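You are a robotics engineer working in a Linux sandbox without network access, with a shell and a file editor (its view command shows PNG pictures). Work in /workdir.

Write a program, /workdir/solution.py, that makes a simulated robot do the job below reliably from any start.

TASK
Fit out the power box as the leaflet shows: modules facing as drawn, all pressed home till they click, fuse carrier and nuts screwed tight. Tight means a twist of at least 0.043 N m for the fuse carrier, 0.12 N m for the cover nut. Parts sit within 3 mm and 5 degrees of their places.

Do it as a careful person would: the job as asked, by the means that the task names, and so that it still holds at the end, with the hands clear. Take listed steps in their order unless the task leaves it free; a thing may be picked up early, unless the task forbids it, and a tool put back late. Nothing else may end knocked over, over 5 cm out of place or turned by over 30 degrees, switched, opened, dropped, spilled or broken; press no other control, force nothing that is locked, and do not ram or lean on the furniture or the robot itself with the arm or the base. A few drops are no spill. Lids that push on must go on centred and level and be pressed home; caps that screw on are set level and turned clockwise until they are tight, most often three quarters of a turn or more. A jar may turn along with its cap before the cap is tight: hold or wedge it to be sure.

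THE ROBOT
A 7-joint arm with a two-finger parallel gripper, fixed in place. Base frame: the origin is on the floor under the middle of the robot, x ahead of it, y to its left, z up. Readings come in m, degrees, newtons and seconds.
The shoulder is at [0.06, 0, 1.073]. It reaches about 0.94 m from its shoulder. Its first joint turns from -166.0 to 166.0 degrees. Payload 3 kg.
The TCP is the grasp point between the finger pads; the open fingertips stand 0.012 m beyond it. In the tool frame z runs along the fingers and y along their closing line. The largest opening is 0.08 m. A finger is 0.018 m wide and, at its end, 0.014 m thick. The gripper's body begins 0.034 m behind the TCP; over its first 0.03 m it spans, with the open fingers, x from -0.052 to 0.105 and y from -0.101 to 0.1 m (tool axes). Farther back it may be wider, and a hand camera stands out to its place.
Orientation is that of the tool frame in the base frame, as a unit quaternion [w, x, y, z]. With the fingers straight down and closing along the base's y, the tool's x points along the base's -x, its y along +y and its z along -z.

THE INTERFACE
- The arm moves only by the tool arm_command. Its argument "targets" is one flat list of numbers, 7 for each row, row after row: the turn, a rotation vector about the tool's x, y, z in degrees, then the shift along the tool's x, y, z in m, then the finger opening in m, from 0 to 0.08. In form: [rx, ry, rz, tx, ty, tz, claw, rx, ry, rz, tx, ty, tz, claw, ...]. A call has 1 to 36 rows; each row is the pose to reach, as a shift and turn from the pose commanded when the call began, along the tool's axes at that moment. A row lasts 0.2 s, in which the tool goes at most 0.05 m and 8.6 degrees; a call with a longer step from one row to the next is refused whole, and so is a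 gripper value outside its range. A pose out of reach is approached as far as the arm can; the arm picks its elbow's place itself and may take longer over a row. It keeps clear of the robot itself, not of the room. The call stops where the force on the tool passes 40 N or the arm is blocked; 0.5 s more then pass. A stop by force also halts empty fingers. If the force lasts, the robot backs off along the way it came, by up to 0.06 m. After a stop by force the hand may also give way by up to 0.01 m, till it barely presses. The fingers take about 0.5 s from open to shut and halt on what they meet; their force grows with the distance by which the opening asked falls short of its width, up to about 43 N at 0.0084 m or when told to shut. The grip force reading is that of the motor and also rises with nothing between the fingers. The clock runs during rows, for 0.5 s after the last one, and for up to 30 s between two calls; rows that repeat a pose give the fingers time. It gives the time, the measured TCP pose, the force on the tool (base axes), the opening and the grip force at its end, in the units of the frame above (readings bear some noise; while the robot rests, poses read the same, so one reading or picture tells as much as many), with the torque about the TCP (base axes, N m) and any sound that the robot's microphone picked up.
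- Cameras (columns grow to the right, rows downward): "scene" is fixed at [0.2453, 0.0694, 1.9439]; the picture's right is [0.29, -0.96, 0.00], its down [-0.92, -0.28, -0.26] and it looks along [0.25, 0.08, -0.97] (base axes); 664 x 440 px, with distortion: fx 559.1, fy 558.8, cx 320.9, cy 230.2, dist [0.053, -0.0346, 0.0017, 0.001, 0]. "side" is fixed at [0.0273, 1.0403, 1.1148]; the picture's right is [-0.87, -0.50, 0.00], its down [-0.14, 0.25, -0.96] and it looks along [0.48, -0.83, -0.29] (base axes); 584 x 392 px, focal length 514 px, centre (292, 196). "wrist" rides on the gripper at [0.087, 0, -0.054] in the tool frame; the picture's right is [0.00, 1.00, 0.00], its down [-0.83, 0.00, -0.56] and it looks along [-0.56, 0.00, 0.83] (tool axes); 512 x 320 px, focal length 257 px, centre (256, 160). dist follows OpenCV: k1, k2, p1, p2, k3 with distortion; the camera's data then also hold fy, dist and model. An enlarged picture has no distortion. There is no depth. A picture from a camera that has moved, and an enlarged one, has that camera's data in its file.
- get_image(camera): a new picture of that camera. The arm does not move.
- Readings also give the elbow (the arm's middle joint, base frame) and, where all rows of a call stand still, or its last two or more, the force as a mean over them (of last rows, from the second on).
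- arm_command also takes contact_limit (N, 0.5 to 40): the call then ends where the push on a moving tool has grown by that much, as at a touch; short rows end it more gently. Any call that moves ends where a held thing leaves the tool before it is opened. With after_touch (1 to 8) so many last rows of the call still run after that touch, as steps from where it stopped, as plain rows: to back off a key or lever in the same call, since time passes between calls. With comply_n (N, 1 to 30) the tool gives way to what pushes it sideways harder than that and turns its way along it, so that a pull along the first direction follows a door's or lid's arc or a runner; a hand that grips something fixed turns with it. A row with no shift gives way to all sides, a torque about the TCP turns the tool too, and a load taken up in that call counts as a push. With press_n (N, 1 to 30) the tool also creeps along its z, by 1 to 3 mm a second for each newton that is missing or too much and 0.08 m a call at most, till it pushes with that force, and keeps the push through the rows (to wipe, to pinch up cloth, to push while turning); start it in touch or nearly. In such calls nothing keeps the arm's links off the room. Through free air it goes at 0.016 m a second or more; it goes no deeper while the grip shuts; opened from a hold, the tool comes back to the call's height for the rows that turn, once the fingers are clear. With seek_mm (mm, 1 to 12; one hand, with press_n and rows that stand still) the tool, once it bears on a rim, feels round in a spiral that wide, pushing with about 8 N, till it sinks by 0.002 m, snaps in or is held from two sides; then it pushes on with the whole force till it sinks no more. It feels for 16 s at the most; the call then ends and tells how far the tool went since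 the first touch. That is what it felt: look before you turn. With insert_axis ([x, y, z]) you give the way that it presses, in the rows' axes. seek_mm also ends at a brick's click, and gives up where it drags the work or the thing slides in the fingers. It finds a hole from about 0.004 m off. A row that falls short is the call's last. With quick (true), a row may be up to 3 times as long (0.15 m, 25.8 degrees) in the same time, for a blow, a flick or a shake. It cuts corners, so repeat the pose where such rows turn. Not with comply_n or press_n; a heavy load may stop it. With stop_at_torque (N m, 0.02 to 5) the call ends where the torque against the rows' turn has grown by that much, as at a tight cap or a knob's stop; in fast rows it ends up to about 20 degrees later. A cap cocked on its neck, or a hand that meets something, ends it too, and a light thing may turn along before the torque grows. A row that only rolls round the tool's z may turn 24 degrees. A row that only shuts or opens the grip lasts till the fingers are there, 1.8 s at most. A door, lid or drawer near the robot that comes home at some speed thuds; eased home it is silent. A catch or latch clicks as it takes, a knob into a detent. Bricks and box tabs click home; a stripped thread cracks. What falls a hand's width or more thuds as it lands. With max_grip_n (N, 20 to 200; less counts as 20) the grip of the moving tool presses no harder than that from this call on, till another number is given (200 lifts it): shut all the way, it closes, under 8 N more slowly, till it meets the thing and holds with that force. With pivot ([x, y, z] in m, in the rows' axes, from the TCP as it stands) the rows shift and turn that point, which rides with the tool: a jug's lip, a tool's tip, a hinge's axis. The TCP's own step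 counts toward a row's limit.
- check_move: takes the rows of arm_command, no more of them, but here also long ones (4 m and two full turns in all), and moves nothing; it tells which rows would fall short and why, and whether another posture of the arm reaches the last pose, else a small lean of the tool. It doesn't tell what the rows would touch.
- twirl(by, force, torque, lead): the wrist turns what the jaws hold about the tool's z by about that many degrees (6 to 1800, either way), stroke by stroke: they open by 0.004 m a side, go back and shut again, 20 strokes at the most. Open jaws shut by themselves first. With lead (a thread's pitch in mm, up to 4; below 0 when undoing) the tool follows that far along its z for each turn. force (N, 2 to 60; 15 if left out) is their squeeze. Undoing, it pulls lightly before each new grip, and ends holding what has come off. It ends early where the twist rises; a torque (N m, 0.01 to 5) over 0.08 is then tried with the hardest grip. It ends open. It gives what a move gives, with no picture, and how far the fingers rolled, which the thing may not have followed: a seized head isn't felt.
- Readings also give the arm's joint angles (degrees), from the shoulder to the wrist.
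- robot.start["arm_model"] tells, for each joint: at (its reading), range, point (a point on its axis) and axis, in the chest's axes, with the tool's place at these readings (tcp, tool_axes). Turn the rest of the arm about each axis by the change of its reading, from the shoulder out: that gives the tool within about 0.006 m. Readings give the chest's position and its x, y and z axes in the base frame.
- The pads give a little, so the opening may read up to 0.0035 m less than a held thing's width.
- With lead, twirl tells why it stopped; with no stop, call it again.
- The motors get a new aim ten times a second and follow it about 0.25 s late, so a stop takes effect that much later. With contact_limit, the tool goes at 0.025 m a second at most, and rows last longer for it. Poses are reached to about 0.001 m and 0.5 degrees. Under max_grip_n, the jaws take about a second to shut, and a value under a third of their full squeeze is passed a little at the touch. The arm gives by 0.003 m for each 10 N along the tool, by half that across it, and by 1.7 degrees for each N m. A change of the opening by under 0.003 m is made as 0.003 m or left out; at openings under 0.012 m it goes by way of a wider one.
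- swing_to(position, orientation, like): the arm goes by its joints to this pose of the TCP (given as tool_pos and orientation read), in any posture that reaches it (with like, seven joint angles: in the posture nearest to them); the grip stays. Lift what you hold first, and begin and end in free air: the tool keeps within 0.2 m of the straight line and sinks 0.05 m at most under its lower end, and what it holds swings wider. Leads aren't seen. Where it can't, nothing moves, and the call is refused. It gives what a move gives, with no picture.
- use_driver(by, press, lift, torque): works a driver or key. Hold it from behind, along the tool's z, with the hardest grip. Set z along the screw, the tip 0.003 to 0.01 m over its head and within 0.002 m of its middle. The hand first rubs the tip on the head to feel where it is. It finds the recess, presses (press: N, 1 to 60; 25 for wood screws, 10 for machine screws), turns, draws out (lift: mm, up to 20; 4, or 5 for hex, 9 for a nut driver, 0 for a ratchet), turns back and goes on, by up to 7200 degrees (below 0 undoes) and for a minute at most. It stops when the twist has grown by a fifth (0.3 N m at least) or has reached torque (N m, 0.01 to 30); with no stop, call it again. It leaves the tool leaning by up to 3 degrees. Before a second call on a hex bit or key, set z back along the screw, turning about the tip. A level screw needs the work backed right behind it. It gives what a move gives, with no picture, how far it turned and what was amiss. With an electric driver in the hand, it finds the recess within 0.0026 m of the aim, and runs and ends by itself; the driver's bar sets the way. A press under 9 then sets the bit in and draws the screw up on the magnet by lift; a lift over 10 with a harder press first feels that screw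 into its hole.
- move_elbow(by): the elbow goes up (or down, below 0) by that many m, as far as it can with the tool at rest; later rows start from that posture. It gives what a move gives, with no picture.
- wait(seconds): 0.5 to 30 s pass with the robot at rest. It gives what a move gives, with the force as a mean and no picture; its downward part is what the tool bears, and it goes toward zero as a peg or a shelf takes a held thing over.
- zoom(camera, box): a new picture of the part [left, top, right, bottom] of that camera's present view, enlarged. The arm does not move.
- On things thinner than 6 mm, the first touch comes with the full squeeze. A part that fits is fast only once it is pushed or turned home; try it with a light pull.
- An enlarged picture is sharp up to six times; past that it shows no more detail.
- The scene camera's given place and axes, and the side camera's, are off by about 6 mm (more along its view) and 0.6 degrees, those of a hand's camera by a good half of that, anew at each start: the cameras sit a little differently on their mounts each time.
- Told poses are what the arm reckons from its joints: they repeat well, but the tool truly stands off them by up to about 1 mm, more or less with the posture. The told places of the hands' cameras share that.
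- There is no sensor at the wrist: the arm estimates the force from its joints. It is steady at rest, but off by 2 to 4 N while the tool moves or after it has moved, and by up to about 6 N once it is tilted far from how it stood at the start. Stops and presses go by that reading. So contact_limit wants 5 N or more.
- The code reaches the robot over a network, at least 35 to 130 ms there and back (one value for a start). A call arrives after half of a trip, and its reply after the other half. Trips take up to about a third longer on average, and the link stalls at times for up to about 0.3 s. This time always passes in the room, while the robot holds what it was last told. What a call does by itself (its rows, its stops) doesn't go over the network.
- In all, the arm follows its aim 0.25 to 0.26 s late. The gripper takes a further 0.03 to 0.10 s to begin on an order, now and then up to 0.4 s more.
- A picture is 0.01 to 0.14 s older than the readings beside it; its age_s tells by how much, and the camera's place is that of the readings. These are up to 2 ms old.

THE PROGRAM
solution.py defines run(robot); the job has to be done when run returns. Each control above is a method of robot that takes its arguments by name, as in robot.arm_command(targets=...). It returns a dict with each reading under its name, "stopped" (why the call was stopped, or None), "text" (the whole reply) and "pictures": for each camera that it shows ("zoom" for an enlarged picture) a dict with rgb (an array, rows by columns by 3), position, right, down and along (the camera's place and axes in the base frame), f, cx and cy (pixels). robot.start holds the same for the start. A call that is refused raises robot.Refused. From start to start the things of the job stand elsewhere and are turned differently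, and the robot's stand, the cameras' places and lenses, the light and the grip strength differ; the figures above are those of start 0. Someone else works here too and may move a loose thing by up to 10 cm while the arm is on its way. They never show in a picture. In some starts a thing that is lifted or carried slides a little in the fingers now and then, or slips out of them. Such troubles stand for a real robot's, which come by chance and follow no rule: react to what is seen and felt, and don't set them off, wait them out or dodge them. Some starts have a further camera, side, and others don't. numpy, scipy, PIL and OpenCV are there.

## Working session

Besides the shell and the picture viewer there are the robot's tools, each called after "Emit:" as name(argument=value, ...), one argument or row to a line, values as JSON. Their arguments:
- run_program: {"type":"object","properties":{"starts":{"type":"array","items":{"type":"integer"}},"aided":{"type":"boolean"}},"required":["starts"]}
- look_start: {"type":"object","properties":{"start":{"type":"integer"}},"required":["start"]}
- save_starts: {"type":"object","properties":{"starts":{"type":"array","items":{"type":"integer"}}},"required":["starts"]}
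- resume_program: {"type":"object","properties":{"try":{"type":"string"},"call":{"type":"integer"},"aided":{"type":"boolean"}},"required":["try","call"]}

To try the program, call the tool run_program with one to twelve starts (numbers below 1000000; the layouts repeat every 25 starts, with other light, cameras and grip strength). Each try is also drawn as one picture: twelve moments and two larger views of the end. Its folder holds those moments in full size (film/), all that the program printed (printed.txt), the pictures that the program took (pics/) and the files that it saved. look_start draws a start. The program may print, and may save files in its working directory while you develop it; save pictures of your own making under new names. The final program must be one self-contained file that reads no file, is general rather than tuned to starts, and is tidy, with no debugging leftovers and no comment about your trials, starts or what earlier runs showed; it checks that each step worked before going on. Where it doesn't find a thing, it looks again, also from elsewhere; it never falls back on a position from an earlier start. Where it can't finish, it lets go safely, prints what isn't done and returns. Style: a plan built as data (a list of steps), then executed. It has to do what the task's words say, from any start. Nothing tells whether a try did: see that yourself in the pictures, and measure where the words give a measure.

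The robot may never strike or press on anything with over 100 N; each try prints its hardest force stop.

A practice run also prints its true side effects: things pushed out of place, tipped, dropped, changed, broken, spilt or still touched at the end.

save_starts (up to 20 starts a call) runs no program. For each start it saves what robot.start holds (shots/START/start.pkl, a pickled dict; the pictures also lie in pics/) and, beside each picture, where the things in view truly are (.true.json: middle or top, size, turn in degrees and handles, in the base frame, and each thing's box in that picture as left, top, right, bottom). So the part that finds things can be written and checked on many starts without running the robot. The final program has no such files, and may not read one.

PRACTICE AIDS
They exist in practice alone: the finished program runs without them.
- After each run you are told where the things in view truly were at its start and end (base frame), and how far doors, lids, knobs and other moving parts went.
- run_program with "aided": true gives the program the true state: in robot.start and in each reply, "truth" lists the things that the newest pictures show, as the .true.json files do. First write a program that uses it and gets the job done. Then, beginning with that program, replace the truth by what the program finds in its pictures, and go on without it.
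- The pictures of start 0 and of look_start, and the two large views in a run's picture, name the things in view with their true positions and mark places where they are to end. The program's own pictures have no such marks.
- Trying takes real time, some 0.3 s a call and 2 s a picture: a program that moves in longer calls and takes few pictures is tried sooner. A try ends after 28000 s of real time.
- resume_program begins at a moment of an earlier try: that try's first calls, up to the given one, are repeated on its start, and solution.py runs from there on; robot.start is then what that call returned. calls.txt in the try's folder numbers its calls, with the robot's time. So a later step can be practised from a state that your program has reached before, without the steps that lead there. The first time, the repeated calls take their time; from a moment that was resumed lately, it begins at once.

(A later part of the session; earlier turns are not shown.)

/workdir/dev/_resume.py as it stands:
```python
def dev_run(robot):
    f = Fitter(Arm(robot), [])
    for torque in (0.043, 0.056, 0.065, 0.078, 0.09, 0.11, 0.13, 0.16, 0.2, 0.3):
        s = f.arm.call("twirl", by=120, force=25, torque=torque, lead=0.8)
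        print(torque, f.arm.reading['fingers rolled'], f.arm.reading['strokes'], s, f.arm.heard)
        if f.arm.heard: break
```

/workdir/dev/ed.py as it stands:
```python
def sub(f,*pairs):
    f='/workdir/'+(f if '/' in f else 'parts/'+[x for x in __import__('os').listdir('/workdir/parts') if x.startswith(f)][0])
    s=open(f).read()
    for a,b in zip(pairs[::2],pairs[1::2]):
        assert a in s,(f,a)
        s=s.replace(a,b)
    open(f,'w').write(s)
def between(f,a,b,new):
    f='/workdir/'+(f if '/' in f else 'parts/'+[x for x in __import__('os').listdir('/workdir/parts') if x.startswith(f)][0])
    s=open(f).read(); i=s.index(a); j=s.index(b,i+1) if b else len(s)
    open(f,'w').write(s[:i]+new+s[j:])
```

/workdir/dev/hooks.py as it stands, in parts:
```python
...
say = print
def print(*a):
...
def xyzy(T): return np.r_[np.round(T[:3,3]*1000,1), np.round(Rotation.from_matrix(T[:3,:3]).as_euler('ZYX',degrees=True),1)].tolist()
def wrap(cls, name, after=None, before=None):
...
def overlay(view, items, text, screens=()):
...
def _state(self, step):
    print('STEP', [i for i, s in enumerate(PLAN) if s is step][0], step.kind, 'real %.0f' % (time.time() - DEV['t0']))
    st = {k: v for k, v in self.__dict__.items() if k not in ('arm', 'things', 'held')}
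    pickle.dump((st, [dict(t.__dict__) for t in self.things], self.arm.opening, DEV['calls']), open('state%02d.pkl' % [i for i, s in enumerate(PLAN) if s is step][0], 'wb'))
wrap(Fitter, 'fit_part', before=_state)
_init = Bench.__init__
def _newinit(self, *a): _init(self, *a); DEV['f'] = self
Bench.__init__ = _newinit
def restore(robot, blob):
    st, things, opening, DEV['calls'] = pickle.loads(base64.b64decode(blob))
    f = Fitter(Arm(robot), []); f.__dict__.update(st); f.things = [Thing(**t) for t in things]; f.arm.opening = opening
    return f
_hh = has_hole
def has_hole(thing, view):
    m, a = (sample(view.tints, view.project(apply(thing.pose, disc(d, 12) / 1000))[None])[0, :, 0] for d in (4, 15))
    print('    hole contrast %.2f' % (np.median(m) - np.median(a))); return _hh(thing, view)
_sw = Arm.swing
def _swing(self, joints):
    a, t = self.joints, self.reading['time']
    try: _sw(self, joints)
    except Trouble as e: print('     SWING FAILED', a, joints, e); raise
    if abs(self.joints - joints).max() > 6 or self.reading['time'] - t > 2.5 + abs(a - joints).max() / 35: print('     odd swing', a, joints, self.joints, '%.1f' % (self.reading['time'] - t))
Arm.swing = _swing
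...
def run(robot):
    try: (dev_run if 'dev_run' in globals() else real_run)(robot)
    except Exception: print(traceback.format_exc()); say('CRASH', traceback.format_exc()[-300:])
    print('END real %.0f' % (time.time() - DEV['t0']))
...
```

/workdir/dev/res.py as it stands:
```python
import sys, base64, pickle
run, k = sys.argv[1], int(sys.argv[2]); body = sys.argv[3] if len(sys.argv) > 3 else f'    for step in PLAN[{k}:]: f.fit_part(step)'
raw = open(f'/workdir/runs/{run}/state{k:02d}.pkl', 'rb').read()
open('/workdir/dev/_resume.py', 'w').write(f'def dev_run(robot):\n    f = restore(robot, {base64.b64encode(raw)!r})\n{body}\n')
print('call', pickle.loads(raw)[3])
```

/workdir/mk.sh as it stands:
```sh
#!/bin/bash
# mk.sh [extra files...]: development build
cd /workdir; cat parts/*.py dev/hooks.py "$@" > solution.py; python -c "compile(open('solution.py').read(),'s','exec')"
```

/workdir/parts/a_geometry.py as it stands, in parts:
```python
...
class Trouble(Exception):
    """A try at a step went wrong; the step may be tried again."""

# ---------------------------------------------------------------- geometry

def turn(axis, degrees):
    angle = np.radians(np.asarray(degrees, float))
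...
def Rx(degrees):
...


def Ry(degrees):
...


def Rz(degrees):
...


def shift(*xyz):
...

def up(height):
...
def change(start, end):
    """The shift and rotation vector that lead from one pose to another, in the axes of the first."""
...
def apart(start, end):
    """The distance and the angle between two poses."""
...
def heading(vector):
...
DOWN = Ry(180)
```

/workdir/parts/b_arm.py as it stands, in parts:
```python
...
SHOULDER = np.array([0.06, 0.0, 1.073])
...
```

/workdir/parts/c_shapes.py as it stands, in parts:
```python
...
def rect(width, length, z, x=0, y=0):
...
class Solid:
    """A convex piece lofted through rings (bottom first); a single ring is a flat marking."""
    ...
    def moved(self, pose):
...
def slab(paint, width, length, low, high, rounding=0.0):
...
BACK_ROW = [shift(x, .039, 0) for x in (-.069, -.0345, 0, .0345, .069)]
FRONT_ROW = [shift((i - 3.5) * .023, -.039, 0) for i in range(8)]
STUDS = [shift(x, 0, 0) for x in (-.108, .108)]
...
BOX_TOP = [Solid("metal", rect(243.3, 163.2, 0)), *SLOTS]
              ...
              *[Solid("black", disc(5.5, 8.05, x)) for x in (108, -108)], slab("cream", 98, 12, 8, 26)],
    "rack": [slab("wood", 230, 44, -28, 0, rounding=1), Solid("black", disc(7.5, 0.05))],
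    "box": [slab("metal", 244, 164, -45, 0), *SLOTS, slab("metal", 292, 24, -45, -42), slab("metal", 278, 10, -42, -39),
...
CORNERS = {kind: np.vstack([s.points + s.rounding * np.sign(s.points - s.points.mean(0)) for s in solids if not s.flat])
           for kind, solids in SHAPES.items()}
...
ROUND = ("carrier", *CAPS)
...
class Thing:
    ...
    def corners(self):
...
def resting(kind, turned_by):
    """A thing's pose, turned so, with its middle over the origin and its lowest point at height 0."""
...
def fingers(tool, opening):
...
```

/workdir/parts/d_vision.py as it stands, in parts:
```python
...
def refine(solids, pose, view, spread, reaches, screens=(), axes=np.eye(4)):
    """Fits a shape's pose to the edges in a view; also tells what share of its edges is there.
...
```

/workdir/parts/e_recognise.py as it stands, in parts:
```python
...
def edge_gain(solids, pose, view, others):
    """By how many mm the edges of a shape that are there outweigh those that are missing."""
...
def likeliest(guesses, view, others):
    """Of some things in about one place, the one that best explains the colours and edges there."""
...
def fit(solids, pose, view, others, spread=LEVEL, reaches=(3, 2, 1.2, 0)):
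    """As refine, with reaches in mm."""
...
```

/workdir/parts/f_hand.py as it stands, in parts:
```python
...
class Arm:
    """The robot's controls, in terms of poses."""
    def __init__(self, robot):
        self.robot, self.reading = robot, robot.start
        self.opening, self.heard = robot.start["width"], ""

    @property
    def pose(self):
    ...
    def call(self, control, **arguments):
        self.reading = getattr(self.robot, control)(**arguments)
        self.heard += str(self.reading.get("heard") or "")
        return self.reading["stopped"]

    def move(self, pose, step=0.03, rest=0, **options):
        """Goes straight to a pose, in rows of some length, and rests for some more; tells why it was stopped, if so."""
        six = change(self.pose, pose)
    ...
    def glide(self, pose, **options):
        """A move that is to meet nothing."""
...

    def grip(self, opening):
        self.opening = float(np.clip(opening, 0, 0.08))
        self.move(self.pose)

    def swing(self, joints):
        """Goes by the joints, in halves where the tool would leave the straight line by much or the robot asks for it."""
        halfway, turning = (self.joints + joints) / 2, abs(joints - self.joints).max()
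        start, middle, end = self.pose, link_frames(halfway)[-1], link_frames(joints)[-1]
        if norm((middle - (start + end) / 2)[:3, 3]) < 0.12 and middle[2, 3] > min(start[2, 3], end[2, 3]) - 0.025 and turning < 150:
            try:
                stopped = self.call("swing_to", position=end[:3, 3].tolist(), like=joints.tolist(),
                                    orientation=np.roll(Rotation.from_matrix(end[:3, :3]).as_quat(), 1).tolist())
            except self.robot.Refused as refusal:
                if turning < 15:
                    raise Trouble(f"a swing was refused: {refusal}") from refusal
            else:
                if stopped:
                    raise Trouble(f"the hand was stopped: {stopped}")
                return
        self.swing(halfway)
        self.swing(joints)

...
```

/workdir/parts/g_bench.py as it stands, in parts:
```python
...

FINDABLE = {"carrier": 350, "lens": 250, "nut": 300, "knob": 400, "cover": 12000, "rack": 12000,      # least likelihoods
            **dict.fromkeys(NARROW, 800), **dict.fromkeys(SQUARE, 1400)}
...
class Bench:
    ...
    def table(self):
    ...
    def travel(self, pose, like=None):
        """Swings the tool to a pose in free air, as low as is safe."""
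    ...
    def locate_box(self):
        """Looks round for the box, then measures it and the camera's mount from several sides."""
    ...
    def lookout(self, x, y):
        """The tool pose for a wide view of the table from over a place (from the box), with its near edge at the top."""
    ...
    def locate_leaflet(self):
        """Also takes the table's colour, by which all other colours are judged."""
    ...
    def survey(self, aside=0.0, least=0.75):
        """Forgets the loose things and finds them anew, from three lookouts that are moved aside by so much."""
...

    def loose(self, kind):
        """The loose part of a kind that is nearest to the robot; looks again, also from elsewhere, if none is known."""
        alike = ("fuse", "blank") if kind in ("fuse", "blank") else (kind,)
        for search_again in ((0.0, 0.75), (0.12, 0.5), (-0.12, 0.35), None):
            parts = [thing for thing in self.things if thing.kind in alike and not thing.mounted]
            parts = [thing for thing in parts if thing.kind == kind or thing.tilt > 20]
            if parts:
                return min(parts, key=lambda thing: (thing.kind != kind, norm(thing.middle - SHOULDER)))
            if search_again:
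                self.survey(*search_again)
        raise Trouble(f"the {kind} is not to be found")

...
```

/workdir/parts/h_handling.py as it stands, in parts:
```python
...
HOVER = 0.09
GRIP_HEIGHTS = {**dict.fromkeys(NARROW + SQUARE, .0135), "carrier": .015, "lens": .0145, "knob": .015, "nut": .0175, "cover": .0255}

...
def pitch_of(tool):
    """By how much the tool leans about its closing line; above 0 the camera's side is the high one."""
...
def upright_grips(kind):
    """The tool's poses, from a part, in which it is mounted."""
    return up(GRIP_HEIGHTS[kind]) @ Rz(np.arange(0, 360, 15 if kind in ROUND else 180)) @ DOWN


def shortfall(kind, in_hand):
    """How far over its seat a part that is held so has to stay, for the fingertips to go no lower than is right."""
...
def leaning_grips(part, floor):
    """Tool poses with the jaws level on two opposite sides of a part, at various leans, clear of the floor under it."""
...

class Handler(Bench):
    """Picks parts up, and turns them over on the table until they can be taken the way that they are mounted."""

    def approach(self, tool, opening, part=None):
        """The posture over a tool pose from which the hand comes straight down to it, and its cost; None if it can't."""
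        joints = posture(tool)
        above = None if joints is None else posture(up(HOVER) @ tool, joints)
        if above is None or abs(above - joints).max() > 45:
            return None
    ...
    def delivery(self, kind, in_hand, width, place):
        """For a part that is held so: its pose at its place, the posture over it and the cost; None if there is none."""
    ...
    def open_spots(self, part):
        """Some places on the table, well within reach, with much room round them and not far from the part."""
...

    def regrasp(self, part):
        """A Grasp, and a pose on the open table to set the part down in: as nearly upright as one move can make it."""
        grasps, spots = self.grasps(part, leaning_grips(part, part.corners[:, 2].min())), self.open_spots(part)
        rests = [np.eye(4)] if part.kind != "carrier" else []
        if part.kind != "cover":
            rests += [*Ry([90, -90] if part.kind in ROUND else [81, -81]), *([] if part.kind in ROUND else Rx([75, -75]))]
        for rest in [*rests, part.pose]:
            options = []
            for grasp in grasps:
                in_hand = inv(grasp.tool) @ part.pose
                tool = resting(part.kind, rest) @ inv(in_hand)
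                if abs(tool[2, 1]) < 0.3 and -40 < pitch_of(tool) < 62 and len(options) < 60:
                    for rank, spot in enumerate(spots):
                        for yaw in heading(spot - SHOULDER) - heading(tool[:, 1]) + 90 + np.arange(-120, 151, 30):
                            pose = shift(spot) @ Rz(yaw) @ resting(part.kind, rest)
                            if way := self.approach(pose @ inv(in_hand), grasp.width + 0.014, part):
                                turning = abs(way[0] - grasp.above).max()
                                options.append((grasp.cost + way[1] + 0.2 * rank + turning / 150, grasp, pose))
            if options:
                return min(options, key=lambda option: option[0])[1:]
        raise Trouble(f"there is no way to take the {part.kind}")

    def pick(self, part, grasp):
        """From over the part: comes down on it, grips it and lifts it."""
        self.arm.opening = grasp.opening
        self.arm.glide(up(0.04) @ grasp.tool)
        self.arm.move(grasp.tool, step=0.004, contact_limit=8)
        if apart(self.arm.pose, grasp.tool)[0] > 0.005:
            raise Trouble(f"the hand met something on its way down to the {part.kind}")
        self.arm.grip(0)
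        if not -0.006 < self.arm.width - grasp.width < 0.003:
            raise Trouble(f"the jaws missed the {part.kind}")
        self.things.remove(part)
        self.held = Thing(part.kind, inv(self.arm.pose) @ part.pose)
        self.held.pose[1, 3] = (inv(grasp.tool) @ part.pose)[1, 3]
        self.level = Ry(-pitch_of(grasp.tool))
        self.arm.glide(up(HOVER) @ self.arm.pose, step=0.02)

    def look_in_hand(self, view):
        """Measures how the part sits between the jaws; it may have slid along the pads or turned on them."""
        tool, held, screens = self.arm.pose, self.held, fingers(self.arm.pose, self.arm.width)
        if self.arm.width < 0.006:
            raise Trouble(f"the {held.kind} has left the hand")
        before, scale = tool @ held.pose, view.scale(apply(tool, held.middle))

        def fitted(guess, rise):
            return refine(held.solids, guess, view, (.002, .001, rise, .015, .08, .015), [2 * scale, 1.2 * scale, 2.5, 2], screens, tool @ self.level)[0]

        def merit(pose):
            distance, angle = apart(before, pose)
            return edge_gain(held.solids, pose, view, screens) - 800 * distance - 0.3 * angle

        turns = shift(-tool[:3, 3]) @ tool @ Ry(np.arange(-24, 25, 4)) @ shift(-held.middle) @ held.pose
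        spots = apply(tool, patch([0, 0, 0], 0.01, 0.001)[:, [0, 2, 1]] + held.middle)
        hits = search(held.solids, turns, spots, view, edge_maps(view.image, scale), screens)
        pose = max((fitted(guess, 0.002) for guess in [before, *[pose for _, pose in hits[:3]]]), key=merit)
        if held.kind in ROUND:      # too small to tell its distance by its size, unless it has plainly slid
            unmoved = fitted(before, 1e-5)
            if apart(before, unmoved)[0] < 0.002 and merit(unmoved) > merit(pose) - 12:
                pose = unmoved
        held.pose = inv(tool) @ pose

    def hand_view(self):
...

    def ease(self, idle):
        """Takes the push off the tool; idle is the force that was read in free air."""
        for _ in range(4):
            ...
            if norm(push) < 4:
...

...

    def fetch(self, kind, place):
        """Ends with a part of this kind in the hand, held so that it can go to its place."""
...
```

View /workdir/v/a.png

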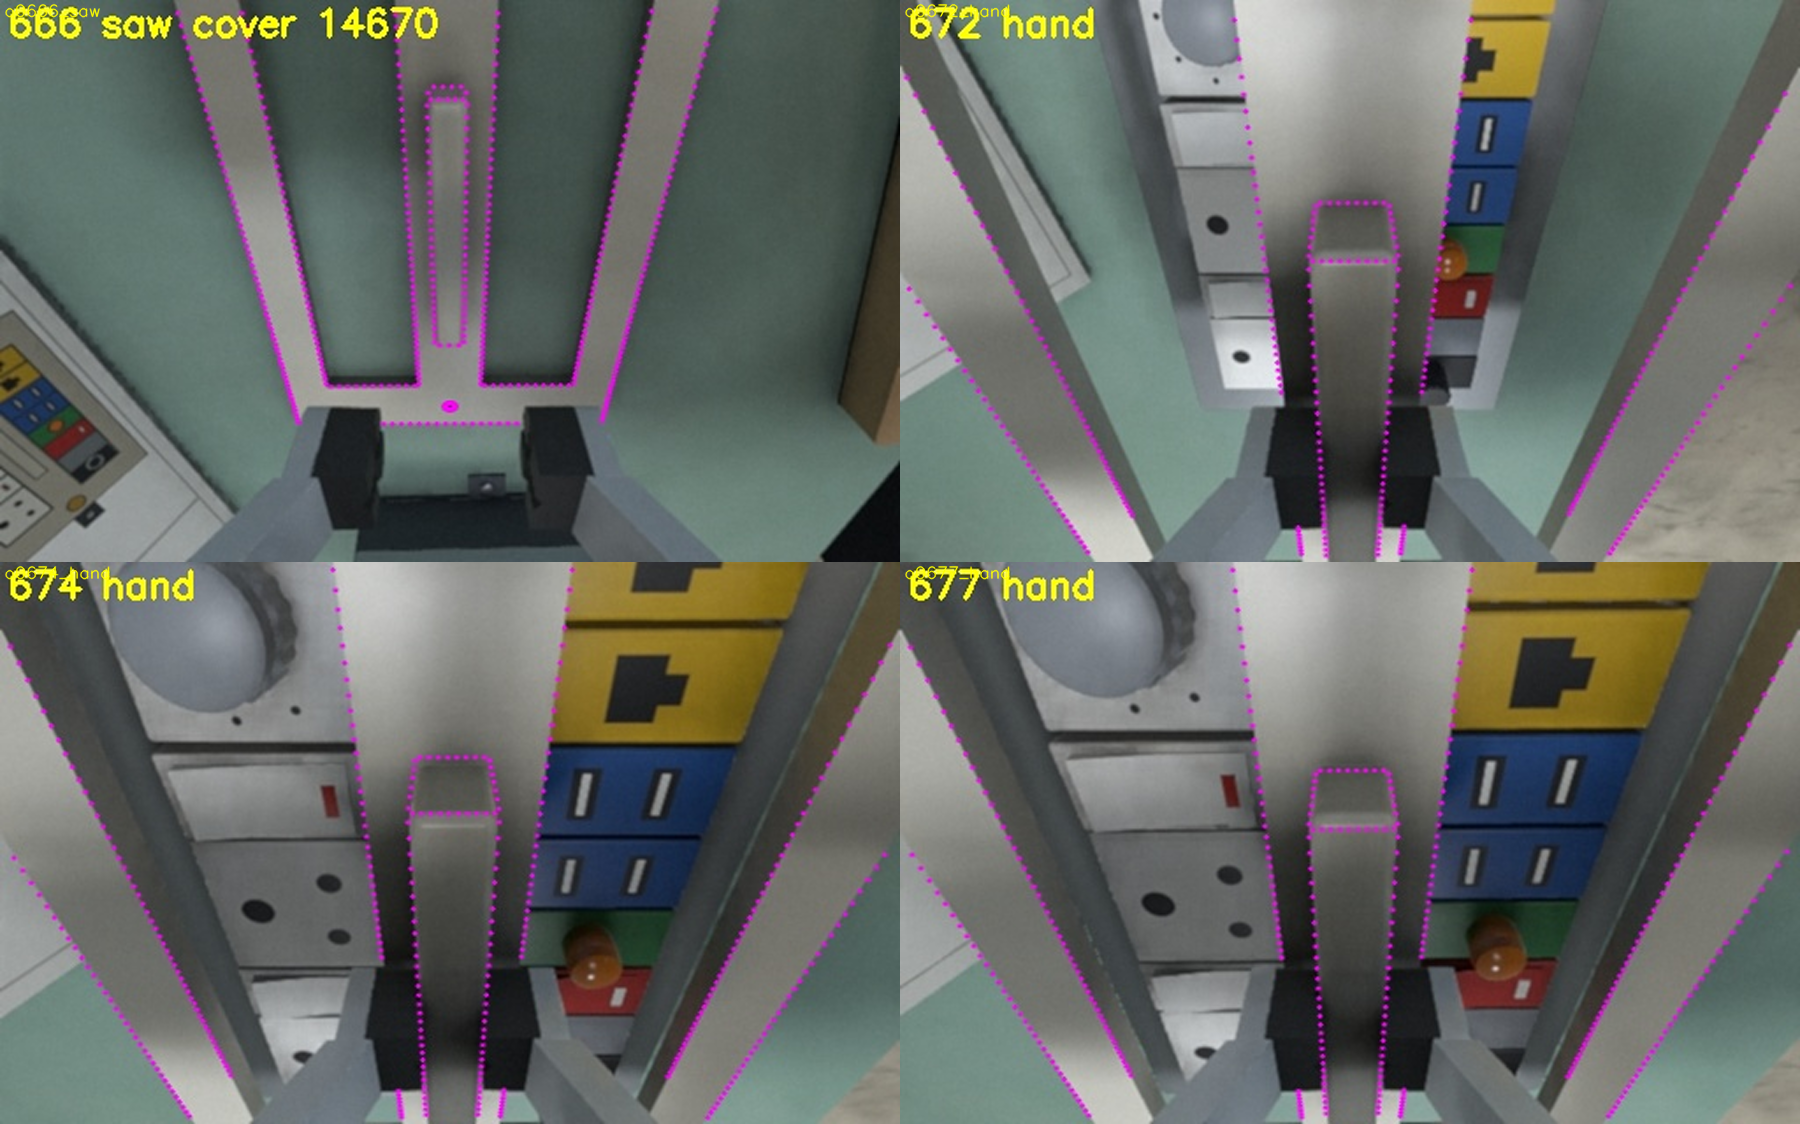

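```bash
cd /workdir && cat > parts/i_fitting.py <<'E'


# ---------------------------------------------------------------- fitting

TRIES = 6


@dataclass
class Step:
    """A part and its place from the box. Over that place it may meet a rim at the height entry, and is in under sunk."""
    kind: str
    place: np.ndarray
    entry: float
    sunk: float
    finish: str
    torque: float = 0.0
    lead: float = 0.0


class Fitter(Handler):
    """Mounts parts on the box."""

    entered = None      # the part that is in its place but not yet known to be fast

    def sight_box(self, view):
        """The box's pose as it shows in a view, by its own edges and those of the parts on it."""
        mounted = [thing for thing in self.things if thing.mounted and thing.kind in GRIP_HEIGHTS]
        solids = BOX_TOP + [solid.moved(inv(self.box) @ thing.pose) for thing in mounted for solid in thing.solids if solid.paint != "body"]
        screens = fingers(self.arm.pose, self.arm.width)
        if self.held:
            screens.append(Thing("cover's bars" if self.held.kind == "cover" else self.held.kind, self.arm.pose @ self.held.pose))
        return refine(solids, self.box, view, (.002, .002, .002, .004, .004, .008), (5, 4, 3, 2), screens)[0]

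    def align(self, seat, height):
        """Holds the part some height over its seat (from the box), as seen together; gives the tool's pose when seated."""
        for _ in range(4):
            self.look_in_hand(self.hand_view())
            tool = self.sight_box(self.view()) @ seat @ inv(self.held.pose)
            off, angle = (tool - self.arm.pose)[:3, 3] + [0, 0, height], apart(tool, self.arm.pose)[1]
            if norm(off[:2]) < 0.0006 and angle < 1:
                break
            self.arm.glide(up(height) @ tool, rest=2)
        return tool

    def over(self, tool):
        """How much higher the tool is than a pose."""
        return (self.arm.pose - tool)[2, 3]

    def insert(self, step):
        """Brings the held part to its place and lets it in; gives the tool's pose at which it will be home."""
        way = self.delivery(step.kind, self.held.pose, self.arm.width, self.box @ step.place)
        if way is None:
            raise Trouble(f"the {step.kind} can't reach its place as it is held")
        pose, above, _ = way
        self.travel(up(HOVER) @ pose @ inv(self.held.pose), above)
        self.look_in_hand(self.hand_view())
        self.arm.glide(up(step.entry + 0.007) @ pose @ inv(self.held.pose), rest=2)
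        tool = self.align(inv(self.box) @ pose, step.entry + 0.007)
        short = shortfall(step.kind, self.held.pose)
        if short > step.sunk - 0.001:
            raise Trouble(f"the {step.kind} has slid too far between the jaws")
        self.arm.heard = ""
        self.arm.touch(up(short or -0.001) @ tool)
        if self.over(tool) > step.sunk:
            self.check_hold()
            self.arm.move(self.arm.pose, rest=4, press_n=9, seek_mm=4, insert_axis=(-self.arm.pose[2, :3]).tolist())
        self.check_hold()
        if self.over(tool) > step.sunk:
            raise Trouble(f"the {step.kind} didn't go into its place")
        self.entered, self.held = Thing(step.kind, pose, mounted=True), None
        self.things.append(self.entered)
        if short > 0.0005 or tool[2, 2] > -0.995:
            self.let_go(0.008)
            return None
        return tool

    def reach_over(self, height, opening):
        """Goes over the entered part, ready to come straight down to a height on it; gives that tool pose."""
        part = self.entered
        tools = part.pose @ up(height - GRIP_HEIGHTS[part.kind]) @ upright_grips(part.kind)
        ways = [(tool, *way) for tool in tools if (way := self.approach(tool, opening, part))]
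        if not ways:
            raise Trouble(f"the {part.kind} can't be reached in its place")
        tool, above, _ = min(ways, key=lambda way: way[2] + apart(self.arm.pose, way[0])[1] / 300)
        self.travel(up(HOVER) @ tool, above)
        self.arm.opening = opening
        self.arm.glide(up(0.03) @ tool, rest=2)
        return tool

    def press_home(self):
        """Pushes ever harder until the part clicks, and lets go of it."""
        for force in (15, 22, 30, 30):
            if "snap" not in self.arm.heard:
                self.arm.move(self.arm.pose, rest=6, press_n=force)
        for _ in range(5):
            if "snap" not in self.arm.heard and self.arm.move(up(-0.001) @ self.arm.pose, rest=1):
                break
        self.let_go(0.008)

    def snap(self, step, tool):
        """Presses the part home with the grip that brought it; failing that, with the shut fingertips on its top."""
        if tool is not None:
            self.press_home()
        if "snap" not in self.arm.heard:
            self.arm.touch(up(-0.002) @ self.reach_over(CORNERS[step.kind][:, 2].max() + 0.012, 0.0))
            self.press_home()
        if "snap" not in self.arm.heard:
            raise Trouble(f"the {step.kind} didn't click")

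    def screw(self, step, tool):
        """Runs the part down its thread until it takes the twist asked for, and turns on a little for a margin."""
        if tool is None:
            width = np.ptp(CORNERS[step.kind][:, 0])
            tool = self.reach_over(GRIP_HEIGHTS[step.kind], width + 0.012)
            self.arm.touch(up(0.004) @ tool)
            self.arm.grip(0)
            if abs(self.arm.width - width) > 0.004:
                self.things.remove(self.entered)
                self.entered = None
                raise Trouble(f"the {step.kind} is no longer in its place")
        self.arm.move(self.arm.pose, rest=4, press_n=5)
        tight = any(self.arm.twirl(900, step.torque, step.lead * (self.over(tool) > -0.0005) + 0.01) for _ in range(4))
        if not tight or self.over(tool) > 0.003:
            raise Trouble(f"the {step.kind} didn't come tight on its seat")
        self.arm.twirl(45, 1.5 * step.torque, 0.01)
        self.let_go(0)

    def lay(self, step, tool):
        if tool is not None:
            self.let_go(0.008)

    def confirm(self, step):
        """Checks by eye that the part has stayed in its place."""
        part = self.entered
        view, others = self.view(part.middle, part.radius + 0.03), self.screens(part)
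        pose = self.sight_box(view) @ inv(self.box) @ part.pose
        seen = likeliest([Thing(part.kind, fit(part.solids, pose, view, others, (.002, .002, .002, .03, .03, .03), (2, 1.2, 0)))], view, others)
        return pose, seen

    def fit_part(self, step):
        """One try at a step, from where an earlier one left it."""
        tool = None
        if self.entered is None:
            self.fetch(step.kind, self.box @ step.place)
            tool = self.insert(step)
        getattr(self, step.finish)(step, tool)
        self.confirm(step)
        self.entered = None
        self.wanted.remove(step.kind)

    def persist(self, name, action):
        """Does something; after a trouble it frees the hand, looks round anew and tries again. Tells if it worked."""
        for attempt in range(TRIES):
            try:
                if attempt:
                    self.withdraw()
                    if self.entered is None and len(self.things) > 3:
                        self.survey()
                action()
                return True
            except Trouble as trouble:
                print(f"{name}, try {attempt + 1}: {trouble}")
        return False


PLAN = [
    *[Step(kind, place, .020, .0165, "snap") for kind, place in zip(("socket", "switch", "socket", "switch", "dimmer"), BACK_ROW)],
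    *[Step(kind, place, .020, .0165, "snap") for kind, place in
      zip(("fuse", "blank", "main switch", "lamp", "charger", "charger", "data", "data"), FRONT_ROW)],
    Step("carrier", FRONT_ROW[0] @ up(.012), .022, .012, "screw", torque=0.043, lead=2.0),
    Step("lens", FRONT_ROW[3] @ up(.012), .006, .0038, "snap"),
    Step("knob", BACK_ROW[4] @ up(.012), .009, .006, "snap"),
    Step("cover", np.eye(4), .017, .004, "lay"),
    *[Step("nut", stud @ up(.008), .009, .007, "screw", torque=0.12, lead=1.0) for stud in STUDS],
]


def carry_out(fitter, steps):
    """Takes the steps in their order, and tells which are left undone."""
    steps = list(steps)
    while steps and fitter.persist(steps[0].kind, lambda: fitter.fit_part(steps[0])):
        steps.pop(0)
    return steps


def run(robot):
    fitter = Fitter(Arm(robot), [step.kind for step in PLAN])
    undone = carry_out(fitter, PLAN) if fitter.persist("looking round", fitter.look_round) else PLAN
    fitter.persist("clearing the hand", fitter.stand_clear)
    print("Not done: " + ", ".join(step.kind for step in undone) if undone else "The power box is fitted out.")
E
python - <<'E'
import sys; sys.path.insert(0,'dev')
from ed import *
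sub('c','''    "rack": [slab("wood"''','''    "cover's bars": [Solid("cream", rect(w, h, 0, x, y), rect(w, h, 8, x, y)) for w, h, x, y in
                     ((244, 20, 0, 72), (244, 32, 0, 0), (244, 20, 0, -72), (30, 164, 107, 0), (30, 164, -107, 0))],
    "rack": [slab("wood"''')
sub('f','''        self.opening, self.heard = robot.start["width"], ""
''','''        self.opening, self.heard = robot.start["width"], ""
        self.idle = self.force      # the force that was last read in free air
''','''        self.reading = getattr(self.robot, control)(**arguments)
        self.heard += str(self.reading.get("heard") or "")
''','''        try:
            self.reading = getattr(self.robot, control)(**arguments)
        except self.robot.Refused as refusal:
            raise Refusal(f"{control} was refused: {refusal}") from refusal
        self.heard += str(self.reading.get("heard") or "")
''','''    def grip(self, opening):''','''    def touch(self, pose, step=0.002):
        """Goes from free air towards a pose until it meets something."""
        self.idle = self.force
        self.move(pose, step, contact_limit=7)

    def ease(self):
        """Takes the push off the tool."""
        for _ in range(4):
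            push = self.force - self.idle
            if norm(push) < 4:
                break
            self.move(shift(push * [1.2e-4, 1.2e-4, 3e-4]) @ self.pose, rest=1)

    def twirl(self, by, torque, lead):
        """Turns what is between the jaws, and leaves them open; tells whether it took the torque."""
        stopped = self.call("twirl", by=by, force=40, torque=torque, lead=lead)
        self.opening = self.width
        if stopped and "twist" not in stopped:
            raise Trouble(f"the turning was stopped: {stopped}")
        return bool(stopped)

    def grip(self, opening):''','''            except self.robot.Refused as refusal:
                if turning < 15:
                    raise Trouble(f"a swing was refused: {refusal}") from refusal
''','''            except Refusal:
                if turning < 15:
                    raise
''')
sub('a','''

# ---------------------------------------------------------------- geometry''','''

class Refusal(Trouble):
    """The robot refused a call."""


# ---------------------------------------------------------------- geometry''')
sub('g','"cover": 12000','"cover": 9000','''    def loose(self, kind):''','''    def look_round(self):
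        self.locate_box()
        self.locate_leaflet()
        self.survey()

    def loose(self, kind):''')
sub('h','''    return up(GRIP_HEIGHTS[kind]) @ Rz(np.arange(0, 360, 15 if kind in ROUND else 180)) @ DOWN
''','''    aside = 0.015 if kind == "cover" else 0     # so that the ends of its windows are in view
    return up(GRIP_HEIGHTS[kind]) @ Rz(np.arange(0, 360, 15 if kind in ROUND else 180)) @ DOWN @ shift(aside, 0, 0)
''','''class Handler(Bench):''','''def rests(kind):
    """How a part can be turned to rest on the table, the ways that are nearest to upright first."""
    upright, lying = [np.eye(4)], [*Ry([90, -90])] if kind in ROUND else [*Ry([81, -81]), *Rx([75, -75])]
    return {"cover": upright, "carrier": lying}.get(kind, upright + lying)


class Handler(Bench):''','''        self.arm.move(grasp.tool, step=0.004, contact_limit=8)
''','''        self.arm.touch(grasp.tool, 0.004)
''','''        if self.arm.width < 0.006:
            raise Trouble(f"the {held.kind} has left the hand")
''','''        self.check_hold()
''','''    def look_in_hand(self, view):''','''    def check_hold(self):
        if self.arm.width < 0.007:
            raise Trouble(f"the {self.held.kind} has left the hand")

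    def look_in_hand(self, view):''')
between('h','    def regrasp(self, part):','    def pick(','''    def landings(self, part, in_hand, width, rest, spots):
        """The ways to set a part that is held so down in a rest: its pose, the posture over it and the cost."""
        tool = resting(part.kind, rest) @ inv(in_hand)
        if abs(tool[2, 1]) < 0.3 and -40 < pitch_of(tool) < 62:
            for rank, spot in enumerate(spots):
                for yaw in heading(spot - SHOULDER) - heading(tool[:, 1]) + 90 + np.arange(-120, 151, 30):
                    pose = shift(spot) @ Rz(yaw) @ resting(part.kind, rest)
                    if way := self.approach(pose @ inv(in_hand), width + 0.014, part):
                        yield pose, way[0], way[1] + 0.2 * rank

    def regrasp(self, part):
        """A Grasp, and a pose on the open table to set the part down in: as nearly upright as one move can make it."""
        grasps, spots = self.grasps(part, leaning_grips(part, part.corners[:, 2].min())), self.open_spots(part)
        for rest in [*rests(part.kind), part.pose]:
            options = []
            for grasp in grasps:
                if len(options) < 60:
                    options += [(grasp.cost + cost + abs(above - grasp.above).max() / 150, grasp, pose) for pose, above, cost in
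                                self.landings(part, inv(grasp.tool) @ part.pose, grasp.width, rest, spots)]
            if options:
                return min(options, key=lambda option: option[0])[1:]
        raise Trouble(f"there is no way to take the {part.kind}")

''')
between('h','    def ease(self, idle):','    def fetch(','''    def let_go(self, slack):
        """Takes the push off, opens the jaws by some slack if they are on something, and draws straight up."""
        self.arm.ease()
        if slack and self.arm.width > 0.003:
            self.arm.grip(self.arm.width + slack)
        self.held = None
        self.arm.glide(up(HOVER) @ self.arm.pose, step=0.02)

    def set_down(self, pose):
        """Sets the held part down in a pose on the table and draws back."""
        self.travel(up(HOVER) @ pose @ inv(self.held.pose))
        self.look_in_hand(self.hand_view())
        tool, part = pose @ inv(self.held.pose), Thing(self.held.kind, pose, np.inf)
        self.arm.glide(up(0.008) @ tool, rest=1)
        self.arm.touch(up(-0.004) @ tool, 0.0015)
        self.let_go(0.014)
        self.things.append(part)
        return part

    def withdraw(self):
        """From wherever a trouble has left the hand: raises it, and puts what it still holds on the open table."""
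        if self.held and self.arm.width < 0.007:
            self.held = None
        if self.box is None:
            return
        if not self.held and self.arm.opening < self.arm.width - 0.003:
            self.arm.ease()
            self.arm.grip(self.arm.width + 0.008)
        self.arm.glide(up(max(self.box[2, 3] + 0.11 - self.arm.pose[2, 3], 0)) @ self.arm.pose, step=0.01)
        if self.held:
            self.look_in_hand(self.hand_view())
            part = Thing(self.held.kind, self.arm.pose @ self.held.pose)
            spots = self.open_spots(part)
            for rest in [*rests(part.kind), DOWN @ self.held.pose]:
                if ways := list(self.landings(part, self.held.pose, self.arm.width, rest, spots)):
                    self.set_down(min(ways, key=lambda way: way[2] + abs(way[1] - self.arm.joints).max() / 150)[0])
                    return
            raise Trouble(f"there is nowhere to put the {part.kind}")

    def stand_clear(self):
        if self.box is not None:
            self.withdraw()
            self.travel(self.lookout(0, -0.16))

''')
sub('dev/hooks.py','''wrap(Fitter, 'fit_part', before=_state)''','''wrap(Fitter, 'fit_part', before=_state)
def _touch(self, r, m, pose, step=0): print('   touch short by %.1f' % ((self.pose - pose)[2, 3] * 1000), self.force - self.idle)
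wrap(Arm, 'touch', _touch)
def _move(self, r, m, pose, step=0, rest=0, **k):
    if 'press_n' in k: print('   press', k['press_n'], 'SEEK' * ('seek_mm' in k), (self.pose - m)[:3, 3] * 1000, self.force - self.idle)
wrap(Arm, 'move', _move, lambda s, *a, **k: s.pose)
wrap(Arm, 'twirl', lambda s, r, m, *a: print('   twirl', a, 'sank %.1f' % ((m - s.pose)[2, 3] * 1000), s.reading['fingers rolled'], r), lambda s, *a: s.pose)
def _confirm(self, r, m, step):
    pose, seen = r; view = DEV['view']; d = change(pose, seen.pose)
    print('  CONFIRM', step.kind, round(seen.likelihood), 'gain %.0f' % edge_gain(seen.solids, seen.pose, view, self.screens(self.entered)), d[:3] * 1000, np.degrees(d[3:]))
    overlay(view, [(seen.solids, seen.pose)], 'done', self.screens(self.entered))
wrap(Fitter, 'confirm', _confirm)
wrap(Handler, 'withdraw', before=lambda s: print('  WITHDRAW', s.held and s.held.kind, s.arm.width, s.box is not None and xyzy(inv(s.box) @ s.arm.pose)))''',
"""    pickle.dump((st,""","""    st = {k: v for k, v in st.items() if k != 'entered'}
    if not os.path.exists('state%02d.pkl' % [i for i, s in enumerate(PLAN) if s is step][0]): pickle.dump((st,""",
"""    if abs(self.joints - joints).max() > 6 or""","""    if abs(self.joints - joints).max() > 25 or""",
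"""    except Exception: print(traceback.format_exc()); say('CRASH', traceback.format_exc()[-300:])""","""    except Exception: print(traceback.format_exc()); say('CRASH', traceback.format_exc()[-300:])""",
"""    print('    hole contrast %.2f' % (np.median(m) - np.median(a))); return""","""    print('    hole contrast %.2f' % (np.median(m) - np.median(a))); return""")
sub('dev/res.py',"f'    for step in PLAN[{k}:]: f.fit_part(step)'","f'    print(\"UNDONE\", [s.kind for s in carry_out(f, PLAN[{k}:])])'")
E
./mk.sh; df -h /workdir | tail -1; du -sh runs; grep -n "heard" runs/019_start1/printed.txt | head -3
```

```text
/dev/vda        252G  2.8G   79G   4% /
1.2G	runs
```

```bash
cd /workdir && sed -i 's/"nut": .0175/"nut": .018/' parts/h_handling.py && ./mk.sh
```

```text
(no output)
```

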